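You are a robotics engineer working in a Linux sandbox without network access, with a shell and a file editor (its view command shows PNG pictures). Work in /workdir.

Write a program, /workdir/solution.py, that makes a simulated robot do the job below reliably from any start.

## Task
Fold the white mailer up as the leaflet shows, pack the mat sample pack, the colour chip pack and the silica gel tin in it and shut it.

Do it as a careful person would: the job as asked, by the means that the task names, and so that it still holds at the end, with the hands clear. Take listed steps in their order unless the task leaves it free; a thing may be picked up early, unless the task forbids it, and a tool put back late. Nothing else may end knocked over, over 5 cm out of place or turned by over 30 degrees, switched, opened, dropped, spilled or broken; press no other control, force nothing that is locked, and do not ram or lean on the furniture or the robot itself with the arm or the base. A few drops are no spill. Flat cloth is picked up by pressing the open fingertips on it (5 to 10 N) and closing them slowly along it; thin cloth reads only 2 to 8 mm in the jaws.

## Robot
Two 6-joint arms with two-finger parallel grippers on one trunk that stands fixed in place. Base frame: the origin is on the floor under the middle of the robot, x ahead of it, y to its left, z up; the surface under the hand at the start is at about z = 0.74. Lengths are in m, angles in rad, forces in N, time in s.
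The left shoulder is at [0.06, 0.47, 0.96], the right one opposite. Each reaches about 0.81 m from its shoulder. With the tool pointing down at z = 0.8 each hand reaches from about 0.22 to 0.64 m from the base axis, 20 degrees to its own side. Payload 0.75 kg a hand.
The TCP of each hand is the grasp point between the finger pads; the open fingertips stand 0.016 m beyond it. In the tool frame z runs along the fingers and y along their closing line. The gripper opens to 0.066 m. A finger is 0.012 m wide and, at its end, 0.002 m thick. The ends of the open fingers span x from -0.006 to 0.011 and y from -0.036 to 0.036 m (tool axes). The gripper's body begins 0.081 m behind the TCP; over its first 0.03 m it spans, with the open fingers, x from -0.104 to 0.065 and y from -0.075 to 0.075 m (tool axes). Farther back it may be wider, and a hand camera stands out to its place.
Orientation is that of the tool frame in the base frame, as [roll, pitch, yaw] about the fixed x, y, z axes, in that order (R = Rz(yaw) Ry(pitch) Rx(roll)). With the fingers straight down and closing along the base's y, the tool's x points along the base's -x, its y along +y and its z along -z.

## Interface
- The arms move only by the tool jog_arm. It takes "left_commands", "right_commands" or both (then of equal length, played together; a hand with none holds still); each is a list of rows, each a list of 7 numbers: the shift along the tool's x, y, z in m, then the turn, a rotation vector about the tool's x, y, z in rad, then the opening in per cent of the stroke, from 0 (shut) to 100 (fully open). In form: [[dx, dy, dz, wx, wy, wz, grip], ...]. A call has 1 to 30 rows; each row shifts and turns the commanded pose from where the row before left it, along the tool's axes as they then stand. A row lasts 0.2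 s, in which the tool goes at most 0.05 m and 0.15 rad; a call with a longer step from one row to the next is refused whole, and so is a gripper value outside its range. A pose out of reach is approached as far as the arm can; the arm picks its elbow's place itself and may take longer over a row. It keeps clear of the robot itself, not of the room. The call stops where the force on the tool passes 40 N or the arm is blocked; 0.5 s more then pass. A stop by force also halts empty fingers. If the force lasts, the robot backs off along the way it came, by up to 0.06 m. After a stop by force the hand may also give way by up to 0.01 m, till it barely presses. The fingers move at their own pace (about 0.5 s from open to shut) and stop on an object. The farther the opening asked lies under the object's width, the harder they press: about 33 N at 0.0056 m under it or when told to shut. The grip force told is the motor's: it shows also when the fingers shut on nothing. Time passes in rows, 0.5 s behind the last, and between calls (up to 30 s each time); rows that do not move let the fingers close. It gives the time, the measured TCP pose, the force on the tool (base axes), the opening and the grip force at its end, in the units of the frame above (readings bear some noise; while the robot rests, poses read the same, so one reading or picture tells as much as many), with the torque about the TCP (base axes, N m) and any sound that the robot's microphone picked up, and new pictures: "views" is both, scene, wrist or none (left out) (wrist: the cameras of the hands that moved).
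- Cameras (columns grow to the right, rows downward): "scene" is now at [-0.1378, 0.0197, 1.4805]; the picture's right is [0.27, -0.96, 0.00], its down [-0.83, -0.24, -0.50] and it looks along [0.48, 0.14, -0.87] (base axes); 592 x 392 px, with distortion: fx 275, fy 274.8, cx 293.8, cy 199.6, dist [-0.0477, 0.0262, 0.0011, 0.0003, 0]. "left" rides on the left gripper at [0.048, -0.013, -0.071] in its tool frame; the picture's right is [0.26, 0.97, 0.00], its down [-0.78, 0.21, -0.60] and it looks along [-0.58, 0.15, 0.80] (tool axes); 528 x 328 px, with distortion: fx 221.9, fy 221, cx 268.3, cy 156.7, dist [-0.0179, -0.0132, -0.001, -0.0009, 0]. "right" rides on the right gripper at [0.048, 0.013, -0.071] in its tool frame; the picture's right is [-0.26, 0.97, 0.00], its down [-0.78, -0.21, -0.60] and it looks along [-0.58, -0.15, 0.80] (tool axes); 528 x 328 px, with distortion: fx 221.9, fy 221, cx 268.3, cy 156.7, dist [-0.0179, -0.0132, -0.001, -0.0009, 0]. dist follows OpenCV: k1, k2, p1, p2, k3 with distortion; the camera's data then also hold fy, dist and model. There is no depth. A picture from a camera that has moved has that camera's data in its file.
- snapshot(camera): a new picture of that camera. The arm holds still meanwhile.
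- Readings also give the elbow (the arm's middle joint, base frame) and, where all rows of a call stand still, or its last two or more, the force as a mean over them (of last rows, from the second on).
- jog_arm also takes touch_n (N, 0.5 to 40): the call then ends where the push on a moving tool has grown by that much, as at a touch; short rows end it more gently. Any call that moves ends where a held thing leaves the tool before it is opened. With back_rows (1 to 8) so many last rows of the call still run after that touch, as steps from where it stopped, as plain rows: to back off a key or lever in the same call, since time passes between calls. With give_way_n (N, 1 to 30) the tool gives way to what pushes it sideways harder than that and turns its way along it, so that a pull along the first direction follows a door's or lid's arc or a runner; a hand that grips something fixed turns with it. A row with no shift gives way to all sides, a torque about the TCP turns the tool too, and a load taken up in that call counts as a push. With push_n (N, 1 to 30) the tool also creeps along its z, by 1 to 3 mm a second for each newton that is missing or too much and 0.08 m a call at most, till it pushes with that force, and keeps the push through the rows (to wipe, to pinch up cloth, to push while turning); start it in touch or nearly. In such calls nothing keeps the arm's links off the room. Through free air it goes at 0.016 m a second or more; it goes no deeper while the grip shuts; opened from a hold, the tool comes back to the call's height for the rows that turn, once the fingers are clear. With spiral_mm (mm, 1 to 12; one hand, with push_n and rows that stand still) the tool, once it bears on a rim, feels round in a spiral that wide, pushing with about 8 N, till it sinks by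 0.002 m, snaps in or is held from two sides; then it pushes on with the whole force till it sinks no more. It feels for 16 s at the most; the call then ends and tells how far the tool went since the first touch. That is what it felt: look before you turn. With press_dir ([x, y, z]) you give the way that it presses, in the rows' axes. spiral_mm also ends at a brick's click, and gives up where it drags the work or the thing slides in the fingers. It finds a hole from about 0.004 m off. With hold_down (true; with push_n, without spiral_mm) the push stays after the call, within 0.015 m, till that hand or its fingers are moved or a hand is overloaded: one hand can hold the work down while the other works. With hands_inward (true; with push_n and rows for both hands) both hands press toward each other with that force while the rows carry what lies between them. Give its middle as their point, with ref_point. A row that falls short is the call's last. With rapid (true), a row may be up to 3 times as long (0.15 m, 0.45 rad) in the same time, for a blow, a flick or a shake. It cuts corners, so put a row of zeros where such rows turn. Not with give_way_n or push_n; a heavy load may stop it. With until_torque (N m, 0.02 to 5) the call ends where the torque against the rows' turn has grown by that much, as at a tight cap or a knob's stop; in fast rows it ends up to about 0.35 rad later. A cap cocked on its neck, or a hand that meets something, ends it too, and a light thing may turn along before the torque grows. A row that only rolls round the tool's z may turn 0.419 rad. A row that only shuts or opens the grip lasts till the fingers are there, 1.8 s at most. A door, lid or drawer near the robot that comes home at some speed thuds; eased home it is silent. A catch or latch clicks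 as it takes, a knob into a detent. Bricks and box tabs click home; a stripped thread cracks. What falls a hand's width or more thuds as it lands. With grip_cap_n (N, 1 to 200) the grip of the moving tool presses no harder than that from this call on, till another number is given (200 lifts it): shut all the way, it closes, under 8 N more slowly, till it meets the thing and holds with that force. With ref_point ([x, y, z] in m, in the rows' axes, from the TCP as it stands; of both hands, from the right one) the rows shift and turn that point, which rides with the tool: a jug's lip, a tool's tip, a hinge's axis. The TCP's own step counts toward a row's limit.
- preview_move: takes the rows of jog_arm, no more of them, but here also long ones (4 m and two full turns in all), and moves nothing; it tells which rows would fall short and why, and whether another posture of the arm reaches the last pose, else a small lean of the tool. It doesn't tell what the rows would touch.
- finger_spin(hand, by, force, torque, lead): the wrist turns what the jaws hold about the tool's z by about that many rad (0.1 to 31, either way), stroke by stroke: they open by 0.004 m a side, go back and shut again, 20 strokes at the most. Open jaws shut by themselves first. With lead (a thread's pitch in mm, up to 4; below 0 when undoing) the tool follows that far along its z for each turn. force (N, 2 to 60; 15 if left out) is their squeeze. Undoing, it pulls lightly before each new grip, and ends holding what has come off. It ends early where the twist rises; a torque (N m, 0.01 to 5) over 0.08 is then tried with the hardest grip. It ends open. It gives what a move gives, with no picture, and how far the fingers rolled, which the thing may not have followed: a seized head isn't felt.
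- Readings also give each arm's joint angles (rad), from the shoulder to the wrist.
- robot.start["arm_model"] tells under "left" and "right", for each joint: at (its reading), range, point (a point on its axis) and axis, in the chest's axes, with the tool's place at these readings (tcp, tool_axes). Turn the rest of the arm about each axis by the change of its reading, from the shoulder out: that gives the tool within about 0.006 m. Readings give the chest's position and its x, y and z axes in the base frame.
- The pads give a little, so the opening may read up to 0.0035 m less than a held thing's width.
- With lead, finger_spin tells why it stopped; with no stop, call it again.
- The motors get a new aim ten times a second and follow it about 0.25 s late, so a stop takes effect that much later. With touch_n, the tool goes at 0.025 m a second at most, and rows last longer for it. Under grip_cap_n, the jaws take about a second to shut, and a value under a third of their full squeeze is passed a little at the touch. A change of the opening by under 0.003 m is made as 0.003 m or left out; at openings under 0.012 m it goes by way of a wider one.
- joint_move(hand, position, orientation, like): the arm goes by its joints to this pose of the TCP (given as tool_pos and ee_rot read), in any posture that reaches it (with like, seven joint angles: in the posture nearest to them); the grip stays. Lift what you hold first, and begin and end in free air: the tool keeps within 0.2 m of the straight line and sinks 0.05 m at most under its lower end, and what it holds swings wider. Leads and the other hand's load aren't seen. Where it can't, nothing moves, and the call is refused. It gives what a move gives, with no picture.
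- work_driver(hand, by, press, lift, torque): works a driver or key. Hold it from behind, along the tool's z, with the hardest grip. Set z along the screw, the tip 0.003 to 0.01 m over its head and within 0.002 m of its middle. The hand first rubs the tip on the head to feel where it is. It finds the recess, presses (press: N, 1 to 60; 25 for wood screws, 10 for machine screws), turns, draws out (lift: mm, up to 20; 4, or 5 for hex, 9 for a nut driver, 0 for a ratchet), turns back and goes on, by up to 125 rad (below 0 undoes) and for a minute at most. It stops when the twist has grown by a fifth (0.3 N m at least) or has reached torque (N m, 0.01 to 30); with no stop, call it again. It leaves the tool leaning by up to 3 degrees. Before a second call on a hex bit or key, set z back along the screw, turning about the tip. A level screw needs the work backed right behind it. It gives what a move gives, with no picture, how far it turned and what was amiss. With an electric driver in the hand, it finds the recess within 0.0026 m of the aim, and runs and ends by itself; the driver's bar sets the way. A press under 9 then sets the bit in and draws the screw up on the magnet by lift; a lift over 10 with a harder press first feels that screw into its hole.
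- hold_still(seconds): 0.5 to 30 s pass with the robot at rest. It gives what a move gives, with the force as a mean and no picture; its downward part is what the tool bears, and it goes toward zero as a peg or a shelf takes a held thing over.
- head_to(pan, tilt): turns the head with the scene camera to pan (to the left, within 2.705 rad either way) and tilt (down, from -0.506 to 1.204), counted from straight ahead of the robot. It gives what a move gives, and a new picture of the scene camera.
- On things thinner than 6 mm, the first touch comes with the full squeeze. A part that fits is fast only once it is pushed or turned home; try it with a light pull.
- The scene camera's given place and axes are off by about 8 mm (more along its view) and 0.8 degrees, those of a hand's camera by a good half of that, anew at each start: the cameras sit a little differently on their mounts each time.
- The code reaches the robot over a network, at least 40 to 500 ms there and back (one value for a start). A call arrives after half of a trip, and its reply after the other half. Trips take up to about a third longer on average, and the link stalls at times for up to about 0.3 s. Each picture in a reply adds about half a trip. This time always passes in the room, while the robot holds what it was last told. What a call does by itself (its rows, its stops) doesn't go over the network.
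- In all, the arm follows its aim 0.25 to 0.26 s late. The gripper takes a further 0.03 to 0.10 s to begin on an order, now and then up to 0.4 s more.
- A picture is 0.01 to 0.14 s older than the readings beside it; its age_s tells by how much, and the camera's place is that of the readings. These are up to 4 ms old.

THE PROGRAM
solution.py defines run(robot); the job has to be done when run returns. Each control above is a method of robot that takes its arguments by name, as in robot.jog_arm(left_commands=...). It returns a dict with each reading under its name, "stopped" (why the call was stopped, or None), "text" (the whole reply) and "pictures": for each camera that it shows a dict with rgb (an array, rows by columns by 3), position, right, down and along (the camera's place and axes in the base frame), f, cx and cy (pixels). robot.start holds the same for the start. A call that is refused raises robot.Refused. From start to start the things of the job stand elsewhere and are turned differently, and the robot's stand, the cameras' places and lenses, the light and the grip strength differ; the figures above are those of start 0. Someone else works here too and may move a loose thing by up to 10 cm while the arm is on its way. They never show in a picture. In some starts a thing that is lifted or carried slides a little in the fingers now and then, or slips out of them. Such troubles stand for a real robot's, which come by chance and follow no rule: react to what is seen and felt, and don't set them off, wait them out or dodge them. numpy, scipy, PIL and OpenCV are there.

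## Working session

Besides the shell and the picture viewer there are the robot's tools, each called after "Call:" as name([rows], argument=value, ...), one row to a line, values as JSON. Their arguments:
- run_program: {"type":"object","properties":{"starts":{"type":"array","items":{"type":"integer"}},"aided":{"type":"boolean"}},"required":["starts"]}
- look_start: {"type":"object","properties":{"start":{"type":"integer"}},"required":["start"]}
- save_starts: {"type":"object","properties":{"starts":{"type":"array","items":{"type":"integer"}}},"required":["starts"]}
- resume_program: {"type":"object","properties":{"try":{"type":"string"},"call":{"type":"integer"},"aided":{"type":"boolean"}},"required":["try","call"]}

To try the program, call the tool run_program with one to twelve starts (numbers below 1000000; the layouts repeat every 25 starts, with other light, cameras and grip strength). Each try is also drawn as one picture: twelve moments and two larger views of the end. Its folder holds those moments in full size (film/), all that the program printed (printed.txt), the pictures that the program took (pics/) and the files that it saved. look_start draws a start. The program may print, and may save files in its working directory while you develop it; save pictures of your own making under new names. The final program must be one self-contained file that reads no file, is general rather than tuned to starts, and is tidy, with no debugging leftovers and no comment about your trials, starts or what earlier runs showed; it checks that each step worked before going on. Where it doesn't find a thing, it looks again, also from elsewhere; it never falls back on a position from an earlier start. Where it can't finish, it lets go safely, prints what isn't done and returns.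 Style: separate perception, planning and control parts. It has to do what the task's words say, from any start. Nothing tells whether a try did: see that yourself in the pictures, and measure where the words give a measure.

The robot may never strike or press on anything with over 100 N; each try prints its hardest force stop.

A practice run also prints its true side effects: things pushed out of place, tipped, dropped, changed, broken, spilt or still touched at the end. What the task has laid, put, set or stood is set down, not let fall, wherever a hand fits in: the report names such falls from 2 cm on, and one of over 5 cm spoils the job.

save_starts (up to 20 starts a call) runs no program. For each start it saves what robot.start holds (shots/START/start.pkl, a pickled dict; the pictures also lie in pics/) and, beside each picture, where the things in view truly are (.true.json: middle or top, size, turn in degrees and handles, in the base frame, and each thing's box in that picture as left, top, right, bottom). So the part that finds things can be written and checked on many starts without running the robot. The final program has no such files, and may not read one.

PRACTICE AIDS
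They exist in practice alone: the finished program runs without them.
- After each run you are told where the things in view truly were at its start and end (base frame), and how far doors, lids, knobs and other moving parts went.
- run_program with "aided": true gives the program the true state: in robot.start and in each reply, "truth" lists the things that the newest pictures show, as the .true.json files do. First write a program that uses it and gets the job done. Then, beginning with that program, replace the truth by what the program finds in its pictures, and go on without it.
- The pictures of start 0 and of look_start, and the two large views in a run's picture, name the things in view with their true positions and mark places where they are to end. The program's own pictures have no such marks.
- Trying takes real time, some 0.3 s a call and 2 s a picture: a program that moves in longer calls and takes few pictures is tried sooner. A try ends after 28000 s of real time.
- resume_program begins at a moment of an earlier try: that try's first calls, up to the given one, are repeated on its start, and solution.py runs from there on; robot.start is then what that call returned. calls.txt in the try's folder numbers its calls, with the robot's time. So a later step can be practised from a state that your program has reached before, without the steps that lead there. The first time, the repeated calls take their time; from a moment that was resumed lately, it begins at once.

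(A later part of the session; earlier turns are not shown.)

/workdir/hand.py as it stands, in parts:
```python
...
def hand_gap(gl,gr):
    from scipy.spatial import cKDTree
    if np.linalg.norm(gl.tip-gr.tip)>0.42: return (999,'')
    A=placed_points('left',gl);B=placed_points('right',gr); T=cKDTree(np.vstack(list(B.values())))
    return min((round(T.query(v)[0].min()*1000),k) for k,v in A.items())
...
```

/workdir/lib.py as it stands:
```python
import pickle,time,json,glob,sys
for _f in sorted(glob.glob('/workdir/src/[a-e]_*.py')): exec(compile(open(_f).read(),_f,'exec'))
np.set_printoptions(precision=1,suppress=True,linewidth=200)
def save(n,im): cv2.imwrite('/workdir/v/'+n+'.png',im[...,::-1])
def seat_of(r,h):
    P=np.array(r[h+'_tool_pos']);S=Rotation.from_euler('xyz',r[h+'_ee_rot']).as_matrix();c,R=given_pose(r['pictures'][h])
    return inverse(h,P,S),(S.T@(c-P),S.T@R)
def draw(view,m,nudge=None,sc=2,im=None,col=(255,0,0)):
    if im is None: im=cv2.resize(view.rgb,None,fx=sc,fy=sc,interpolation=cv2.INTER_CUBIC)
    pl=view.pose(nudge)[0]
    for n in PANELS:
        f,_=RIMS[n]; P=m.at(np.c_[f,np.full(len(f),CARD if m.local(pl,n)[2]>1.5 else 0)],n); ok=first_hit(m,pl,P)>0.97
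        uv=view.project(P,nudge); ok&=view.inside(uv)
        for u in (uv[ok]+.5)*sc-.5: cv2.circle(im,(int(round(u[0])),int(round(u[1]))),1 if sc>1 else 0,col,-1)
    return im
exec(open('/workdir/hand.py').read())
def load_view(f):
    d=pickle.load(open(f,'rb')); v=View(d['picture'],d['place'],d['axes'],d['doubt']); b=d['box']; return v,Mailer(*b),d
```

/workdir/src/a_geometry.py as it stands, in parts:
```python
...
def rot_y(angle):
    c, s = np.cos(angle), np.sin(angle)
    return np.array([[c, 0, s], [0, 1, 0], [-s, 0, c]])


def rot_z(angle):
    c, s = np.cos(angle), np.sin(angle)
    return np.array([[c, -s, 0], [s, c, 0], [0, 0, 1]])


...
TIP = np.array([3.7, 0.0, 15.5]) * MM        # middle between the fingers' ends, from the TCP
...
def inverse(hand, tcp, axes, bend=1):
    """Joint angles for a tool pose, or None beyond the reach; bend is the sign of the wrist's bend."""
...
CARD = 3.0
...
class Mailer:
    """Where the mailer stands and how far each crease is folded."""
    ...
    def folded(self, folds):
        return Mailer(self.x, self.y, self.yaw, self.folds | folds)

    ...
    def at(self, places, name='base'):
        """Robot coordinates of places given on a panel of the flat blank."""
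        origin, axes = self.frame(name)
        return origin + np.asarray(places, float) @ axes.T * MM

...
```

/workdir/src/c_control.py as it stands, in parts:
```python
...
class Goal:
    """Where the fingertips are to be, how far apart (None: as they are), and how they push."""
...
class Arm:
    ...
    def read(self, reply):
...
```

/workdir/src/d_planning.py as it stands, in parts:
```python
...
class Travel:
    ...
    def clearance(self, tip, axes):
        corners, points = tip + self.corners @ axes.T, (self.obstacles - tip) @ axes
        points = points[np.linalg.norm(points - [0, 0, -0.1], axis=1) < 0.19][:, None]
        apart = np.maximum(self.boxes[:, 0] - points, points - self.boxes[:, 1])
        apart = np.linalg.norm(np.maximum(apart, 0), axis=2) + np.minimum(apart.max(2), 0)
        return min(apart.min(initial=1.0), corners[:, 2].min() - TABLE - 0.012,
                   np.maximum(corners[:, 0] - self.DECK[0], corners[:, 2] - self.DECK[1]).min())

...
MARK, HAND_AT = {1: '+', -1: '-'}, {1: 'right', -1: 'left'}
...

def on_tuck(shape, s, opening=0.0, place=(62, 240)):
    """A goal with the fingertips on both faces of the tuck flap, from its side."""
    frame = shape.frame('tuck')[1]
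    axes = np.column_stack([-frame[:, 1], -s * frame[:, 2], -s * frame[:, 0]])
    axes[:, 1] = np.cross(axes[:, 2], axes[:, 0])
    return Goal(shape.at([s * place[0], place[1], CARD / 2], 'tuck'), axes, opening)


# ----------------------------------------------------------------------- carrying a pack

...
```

```bash
cd /workdir
python - <<'E'
p='src/d_planning.py'; s=open(p).read()
a=s.index("def on_tuck"); b=s.index("# ----------------------------------------------------------------------- carrying a pack")
s=s[:a]+'''def holding(shape, name, place, heading, flip, opening=0.0, tilt=0.0):
    """A goal with the fingertips on both faces of a panel, pointing along it; heading is counted from its X."""
    frame = shape.frame(name)[1] @ rot_z(np.radians(heading)) @ rot_y(np.radians(tilt))
    axes = np.column_stack([flip * frame[:, 1], flip * frame[:, 2], frame[:, 0]])
    return Goal(shape.at([*place, CARD / 2], name), axes, opening)


def on_wing(shape, s, opening=0.0, slant=15, flip=1):
    return holding(shape, 'wing' + MARK[s], (116 * s, 180), -90 - slant * s, flip * s, opening, -3)


def on_tuck(shape, s, opening=0.0):
    return holding(shape, 'tuck', (62 * s, 240), 90 + 90 * s, s, opening)


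'''+s[b:]
open(p,'w').write(s)
E
cat > t1.py <<'E'
from lib import *
np.set_printoptions(precision=2,suppress=True,linewidth=200)
B=Mailer(0.4155,0.001,-np.pi/2,{'front':89,'back':89}|{n+m:90 for m in '+-' for n in('outer','top','inner','front ear','back ear')})
for flip in (1,-1):
 for bend in (1,-1):
  print('flip',flip,'bend',bend)
  for lid,w in ((-26,0),(-10,0),(0,0),(0,45),(0,93),(20,93),(40,93),(55,93)):
    S=B.folded({'lid':lid,'wing+':w,'wing-':w}); g=on_wing(S,1,0.003,15,flip); l=on_wing(S,-1,0.003,15,flip)
    c={'/'.join(k):round(d) for k,d in clearance('right',g,S).items() if d<12 and k[1]!='wing+'}
    print(lid,w,inverse('right',g.tip-g.axes@TIP,g.axes,bend),*((B.axes.T@g.axes[:,0],hand_gap(l,g)[0],c) if bend>0 else ()))
E
python t1.py
```

```text
flip 1 bend 1
-26 0 None [ 0.97 -0.12 -0.23] 59 {}
-10 0 [ 0.57  0.85  0.87  0.35  1.49 -1.02] [ 0.97 -0.05 -0.25] 59 {}
0 0 [ 0.62  0.67  1.17  0.27  1.21 -1.04] [ 0.97 -0.   -0.26] 59 {}
0 45 [ 0.72  0.54  1.4   0.1   0.96 -0.12] [ 0.68 -0.69 -0.25] 67 {}
0 93 [ 0.85  0.6   1.3  -0.18  1.06  0.97] [-0.05 -0.97 -0.24] 25 {'fing/tuck': 11}
20 93 [ 1.    0.49  1.64 -0.71  0.76  1.51] [-0.05 -0.83 -0.56] 25 {'fing/tuck': 11}
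40 93 [ 1.14  0.56  1.83 -1.39  0.82  2.24] [-0.05 -0.59 -0.81] 25 {'fing/tuck': 11}
55 93 [ 1.22  0.7   1.87 -1.7   1.05  2.6 ] [-0.05 -0.36 -0.93] 25 {'fing/tuck': 11, 'tip/outer+': 11, 'fing/outer+': 11, 'tip/top+': 9, 'fing/top+': 11, 'tip/inner+': 9, 'fing/inner+': 12}
flip 1 bend -1
-26 0 None
-10 0 [ 0.57  0.85  0.87 -2.79 -1.49  2.12]
0 0 [ 0.62  0.67  1.17 -2.87 -1.21  2.1 ]
0 45 [ 0.72  0.54  1.4  -3.04 -0.96  3.02]
0 93 [ 0.85  0.6   1.3   2.96 -1.06 -2.17]
20 93 [ 1.    0.49  1.64  2.43 -0.76 -1.64]
40 93 [ 1.14  0.56  1.83  1.75 -0.82 -0.9 ]
55 93 [ 1.22  0.7   1.87  1.44 -1.05 -0.55]
flip -1 bend 1
-26 0 None [-0.97  0.12  0.23] 158 {}
-10 0 [0.56 0.83 0.91 0.35 1.48 2.1 ] [-0.97  0.05  0.25] 158 {}
0 0 [0.61 0.66 1.2  0.27 1.2  2.08] [-0.97  0.    0.26] 158 {}
0 45 [0.72 0.52 1.45 0.1  0.94 3.02] [-0.68  0.69  0.25] 122 {}
0 93 [ 0.86  0.58  1.33 -0.19  1.05 -2.16] [0.05 0.97 0.24] 24 {}
20 93 [ 1.01  0.49  1.66 -0.73  0.75 -1.61] [0.05 0.83 0.56] 24 {}
40 93 [ 1.15  0.57  1.84 -1.4   0.82 -0.88] [0.05 0.59 0.81] 24 {'d405/deck': 0}
55 93 [ 1.22  0.72  1.87 -1.7   1.06 -0.53] [0.05 0.36 0.93] 24 {'fing/front': 9, 'tip/front ear+': 11, 'fing/front ear+': 10, 'tip/outer+': 8, 'fing/outer+': 7, 'tip/top+': 8, 'fing/top+': 8, 'tip/inner+': 8, 'fing/inner+': 8, 'd405/table': 4, 'd405/deck': 1, 'wrist/deck': 11}
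flip -1 bend -1
-26 0 None
-10 0 [ 0.56  0.83  0.91 -2.79 -1.48 -1.04]
0 0 [ 0.61  0.66  1.2  -2.87 -1.2  -1.06]
0 45 [ 0.72  0.52  1.45 -3.04 -0.94 -0.12]
0 93 [ 0.86  0.58  1.33  2.96 -1.05  0.98]
20 93 [ 1.01  0.49  1.66  2.41 -0.75  1.53]
40 93 [ 1.15  0.57  1.84  1.74 -0.82  2.26]
55 93 [ 1.22  0.72  1.87  1.44 -1.06  2.61]
```

```bash
cd /workdir; wc -l src/*.py dev.py exp.py lib.py hand.py; cat src/a_geometry.py
```

```text
  275 src/a_geometry.py
  306 src/b_perception.py
  211 src/c_control.py
  371 src/d_planning.py
  239 src/e_job.py
   76 dev.py
   61 exp.py
   18 lib.py
   52 hand.py
 1609 total
"""Fold a roll-end mailer from its flat blank, pack three things in it and shut it.

Parts: geometry (arms and mailer), perception, control, planning and the job itself.
Lengths are in metres and angles in radians, except in the mailer's own frame, where
places are given in millimetres and folds in degrees.
"""
import cv2
import numpy as np
from scipy.ndimage import gaussian_filter, map_coordinates
from scipy.optimize import least_squares
from scipy.spatial.transform import Rotation

# ======================================================================================
# Geometry
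# ======================================================================================

MM = 0.001
TABLE = 0.74
UP = np.array([0.0, 0.0, 1.0])
SIDE = {'left': 1.0, 'right': -1.0}
OTHER = {'left': 'right', 'right': 'left'}


class Trouble(Exception):
    """A step cannot be done as planned."""


def rot_x(angle):
    c, s = np.cos(angle), np.sin(angle)
    return np.array([[1, 0, 0], [0, c, -s], [0, s, c]])


def rot_y(angle):
    c, s = np.cos(angle), np.sin(angle)
    return np.array([[c, 0, s], [0, 1, 0], [-s, 0, c]])


def rot_z(angle):
    c, s = np.cos(angle), np.sin(angle)
    return np.array([[c, -s, 0], [s, c, 0], [0, 0, 1]])


def turn(vector):
    """The rotation matrix of a rotation vector."""
    return cv2.Rodrigues(np.array(vector, float))[0]


def turn_of(matrix):
    return Rotation.from_matrix(matrix).as_rotvec()


def unit(vectors):
    vectors = np.asarray(vectors, float)
    return vectors / np.maximum(np.linalg.norm(vectors, axis=-1, keepdims=True), 1e-12)


def wrap(angle):
    return (angle + np.pi) % (2 * np.pi) - np.pi


def spaced(start, end, step):
    """Even values from start (left out) to end, at most one step apart."""
    return np.linspace(start, end, max(1, int(np.ceil(abs(end - start) / step))) + 1)[1:]


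# ------------------------------------------------------------------------------ the arms

Q_MIN = np.array([-3.0, -1.78, 0.1, -2.95, -1.75, -2.95])
Q_MAX = np.array([3.0, 1.18, 3.05, 2.95, 2.12, 2.95])
UPPER_ARM, FOREARM, HAND = np.array([0.05955, 0.0, 0.3]), 0.3, 0.1998
FLANGE = np.array([[0, 0, 1.0], [0, 1.0, 0], [-1.0, 0, 0]])
TIP = np.array([3.7, 0.0, 15.5]) * MM        # middle between the fingers' ends, from the TCP
STROKE = 66 * MM


def shoulder(hand):
    return np.array([0.06, 0.47 * SIDE[hand], 0.96])


def linkage(hand, q):
    """TCP, tool axes, and each joint's axis with a point on it."""
    mirror, base = -SIDE[hand], shoulder(hand)
    waist = rot_z(mirror * q[0])
    upper = waist @ rot_y(q[1])
    elbow = base + upper @ UPPER_ARM
    fore = upper @ rot_y(q[2] - np.pi / 2)
    wrist = elbow + fore[:, 0] * FOREARM
    rolled = fore @ rot_x(mirror * q[3])
    bent = rolled @ rot_y(q[4])
    axes = np.array([mirror * UP, waist[:, 1], waist[:, 1], mirror * fore[:, 0], rolled[:, 1],
                     mirror * bent[:, 0]])
    return (wrist + bent[:, 0] * HAND, bent @ rot_x(mirror * q[5]) @ FLANGE, axes,
            np.array([base, base, elbow, wrist, wrist, wrist]))


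def forward(hand, q):
    return linkage(hand, q)[:2]


def inverse(hand, tcp, axes, bend=1):
    """Joint angles for a tool pose, or None beyond the reach; bend is the sign of the wrist's bend."""
    mirror = -SIDE[hand]
    wrist = tcp - axes[:, 2] * HAND - shoulder(hand)
    out, far, upper = np.hypot(*wrist[:2]), np.linalg.norm(wrist), np.linalg.norm(UPPER_ARM)
    cosine = (upper ** 2 + far ** 2 - FOREARM ** 2) / (2 * upper * far)
    if abs(cosine) >= 1:
        return None
    rise = np.arctan2(wrist[2], out) + np.arccos(cosine)
    q1 = mirror * np.arctan2(wrist[1], wrist[0])
    q2 = np.arctan2(UPPER_ARM[2], UPPER_ARM[0]) - rise
    q3 = np.pi / 2 - q2 - np.arctan2(wrist[2] - upper * np.sin(rise), out - upper * np.cos(rise))
    rest = (rot_z(mirror * q1) @ rot_y(q2 + q3 - np.pi / 2)).T @ axes @ FLANGE.T
    return np.array([q1, q2, q3, mirror * np.arctan2(bend * rest[1, 0], -bend * rest[2, 0]),
                     bend * np.arccos(np.clip(rest[0, 0], -1, 1)),
                     mirror * np.arctan2(bend * rest[0, 1], bend * rest[0, 2])])


def posture(hand, tip, axes, bend=1):
    """Joint angles for a pose of the fingertips, within range and with the wrist not straight, or None."""
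    q = inverse(hand, tip - axes @ TIP, axes, bend)
    return q if q is not None and np.all(q > Q_MIN) and np.all(q < Q_MAX) and abs(q[4]) > 0.13 else None


def pointing(azimuth, elevation, roll=0.0):
    """Tool axes, from degrees. Without roll the fingers close level and the camera hangs below."""
    azimuth, elevation, roll = np.radians([azimuth, elevation, roll])
    return rot_z(azimuth) @ rot_y(elevation) @ rot_x(roll) @ FLANGE


def bearing(hand, point):
    """Azimuth in degrees from a hand's shoulder to a point."""
    way = np.asarray(point)[:2] - shoulder(hand)[:2]
    return np.degrees(np.arctan2(way[1], way[0]))


def finger_corners(opening, side, length=35.0):
    """Corners of one finger in the tool frame: four at its end, then four farther back."""
    part = length / 35.0
    rings = ((0.0, (-1.1, 8.6), (0.0, 0.94)),
             (length, (-1.1 - 12.0 * part, 8.6 + 7.3 * part), (3.0 * part, 0.94 + 14.6 * part)))
    return np.array([[x * MM, side * (opening / 2 + y * MM), TIP[2] - back * MM]
                     for back, xs, ys in rings for x in xs for y in ys])


def hand_boxes(hand, opening):
    """Lowest and highest corners of boxes round a hand, in its tool's axes and from its fingertips."""
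    half, eye = opening / 2 / MM, -13 * SIDE[hand]
    return np.array([[(-14, -half - 14, -12), (16, half + 14, 16)], [(-29, -half - 27, -81), (25, half + 27, -12)],
                     [(-30, -76, -104), (24, 76, -76)], [(24, eye - 14, -102), (65, eye + 14, -72)],
                     [(-112, -24, -135), (10, 24, -83)], [(-32, -32, -220), (32, 32, -132)]]) * MM - TIP


def box_points(low, high, step):
    """Points all through a box, its corners among them."""
    return np.stack(np.meshgrid(*[np.r_[a, spaced(a, b, step)] for a, b in zip(low, high)]), -1).reshape(-1, len(low))


# ---------------------------------------------------------------------------- the mailer
# Its frame: X along the base's long side, Y toward the lid, Z up from the table.

CARD = 3.0


class Panel:
    """A rigid piece of the blank: its outline when flat, and the crease that it hangs on."""

    def __init__(self, parent, crease, outward, outline):
        self.parent = parent
        self.outward = np.array([*outward, 0.0])
        self.pivot = self.outward * crease + UP * CARD / 2
        self.axis = np.cross(self.outward, UP)
        outline = np.array(outline, float)
        area = np.sum(outline[:, 0] * np.roll(outline[:, 1], -1) - outline[:, 1] * np.roll(outline[:, 0], -1))
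        self.outline = outline if area > 0 else outline[::-1]
        sides = unit(np.roll(self.outline, -1, 0) - self.outline)
        self.inward = np.c_[-sides[:, 1], sides[:, 0]]
        grid = box_points(outline.min(0), outline.max(0), 14)
        grid = np.vstack([outline, grid[self.depth(grid) > -2]])
        self.points = np.c_[grid, np.full(len(grid), CARD / 2)]

    def depth(self, places):
        """How far places lie within the outline; below zero they lie outside."""
        return np.min(places @ self.inward.T - np.sum(self.outline * self.inward, 1), -1)


def cut_blank():
    """The panels by name, parents first. A name ends in + or - for the side of X."""
    def both_sides(half):
        return half + [(-x, y) for x, y in reversed(half)]

    def band(x0, x1, y0, y1):
        return [(x0, -y0), (x1, -y1), (x1, y1), (x0, y0)]

    panels = {
        'base': Panel(None, 0, (0, 1), both_sides([(98, -52.5), (98, 52.5)])),
        'front': Panel('base', 52.5, (0, -1), both_sides([(94.5, -52.5), (94.5, -112.7)])),
        'back': Panel('base', 52.5, (0, 1), both_sides([(94.5, 52.5), (94.5, 113.5)])),
        'lid': Panel('back', 113.5, (0, 1), both_sides([(87.3, 113.5), (87.3, 214.8)])),
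        'tuck': Panel('lid', 214.8, (0, 1), both_sides([(82.4, 214.8), (82.4, 246), (79.5, 257),
                                                        (71.4, 265), (60.4, 268)])),
    }
    ear = [(94.7, 54.5), (140, 55.5), (142.7, 58), (142.7, 95.7), (117.5, 110), (94.7, 111.3)]
    wing = [(87.3, 115.5), (100, 118.5), (112, 127.5), (125, 141), (138.5, 158.5), (138, 189.5), (87.3, 207.3)]
    for mark, s in (('+', 1), ('-', -1)):
        for name, parent, crease, outline in (
                ('front ear', 'front', 94.7, [(x, -y) for x, y in ear]),
                ('back ear', 'back', 94.7, ear),
                ('wing', 'lid', 87.3, wing),
                ('outer', 'base', 98.2, band(98.2, 159.4, 53.8, 53.8)),
                ('top', 'outer' + mark, 159.4, band(159.4, 166.2, 49.7, 49.5)),
                ('inner', 'top' + mark, 166.2, band(166.2, 224.7, 49.5, 47))):
            panels[name + mark] = Panel(parent, crease, (s, 0), [(s * x, y) for x, y in outline])
    return panels


PANELS = cut_blank()


class Mailer:
    """Where the mailer stands and how far each crease is folded."""

    def __init__(self, x, y, yaw, folds=None):
        self.x, self.y, self.yaw = x, y, yaw
        self.folds = {name: 0.0 for name in PANELS if name != 'base'} | (folds or {})
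        self.origin, self.axes = np.array([x, y, TABLE]), rot_z(yaw)
        self._frames = {'base': (self.origin, self.axes)}

    def folded(self, folds):
        return Mailer(self.x, self.y, self.yaw, self.folds | folds)

    def placed(self, x, y, yaw):
        return Mailer(x, y, yaw, self.folds)

    def frame(self, name):
        """Origin and axes of the flat blank's frame as this panel carries it."""
        if name not in self._frames:
            panel = PANELS[name]
            origin, axes = self.frame(panel.parent)
            swing = turn(panel.axis * np.radians(self.folds[name]))
            self._frames[name] = origin + axes @ (panel.pivot - swing @ panel.pivot) * MM, axes @ swing
        return self._frames[name]

    def at(self, places, name='base'):
        """Robot coordinates of places given on a panel of the flat blank."""
        origin, axes = self.frame(name)
        return origin + np.asarray(places, float) @ axes.T * MM

    def local(self, points, name='base'):
        origin, axes = self.frame(name)
        return (np.asarray(points) - origin) @ axes / MM

    def face(self, name, height=CARD):
        outline = PANELS[name].outline
        return self.at(np.c_[outline, np.full(len(outline), height)], name)

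    def cloud(self):
        return np.vstack([self.at(panel.points, name) for name, panel in PANELS.items()])

    def tool(self, azimuth, elevation, roll=0.0):
        """Tool axes with the azimuth counted from the mailer's X."""
        return self.axes @ pointing(azimuth, elevation, roll)


# ------------------------------------------------------------------------ the things to pack

PACK_SIZES = {'mat sample pack': (130, 55, 16), 'colour chip pack': (100, 50, 16), 'silica gel tin': (65, 40, 16)}


class Pack:
    """A box-shaped thing that lies flat, its underside at the height floor, its length along yaw."""

    def __init__(self, name, x, y, yaw, floor=TABLE):
        self.name, self.x, self.y, self.yaw, self.floor = name, x, y, yaw, floor
        self.size = np.array(PACK_SIZES[name]) * MM
        self.origin, self.axes = np.array([x, y, floor]), rot_z(yaw)
```

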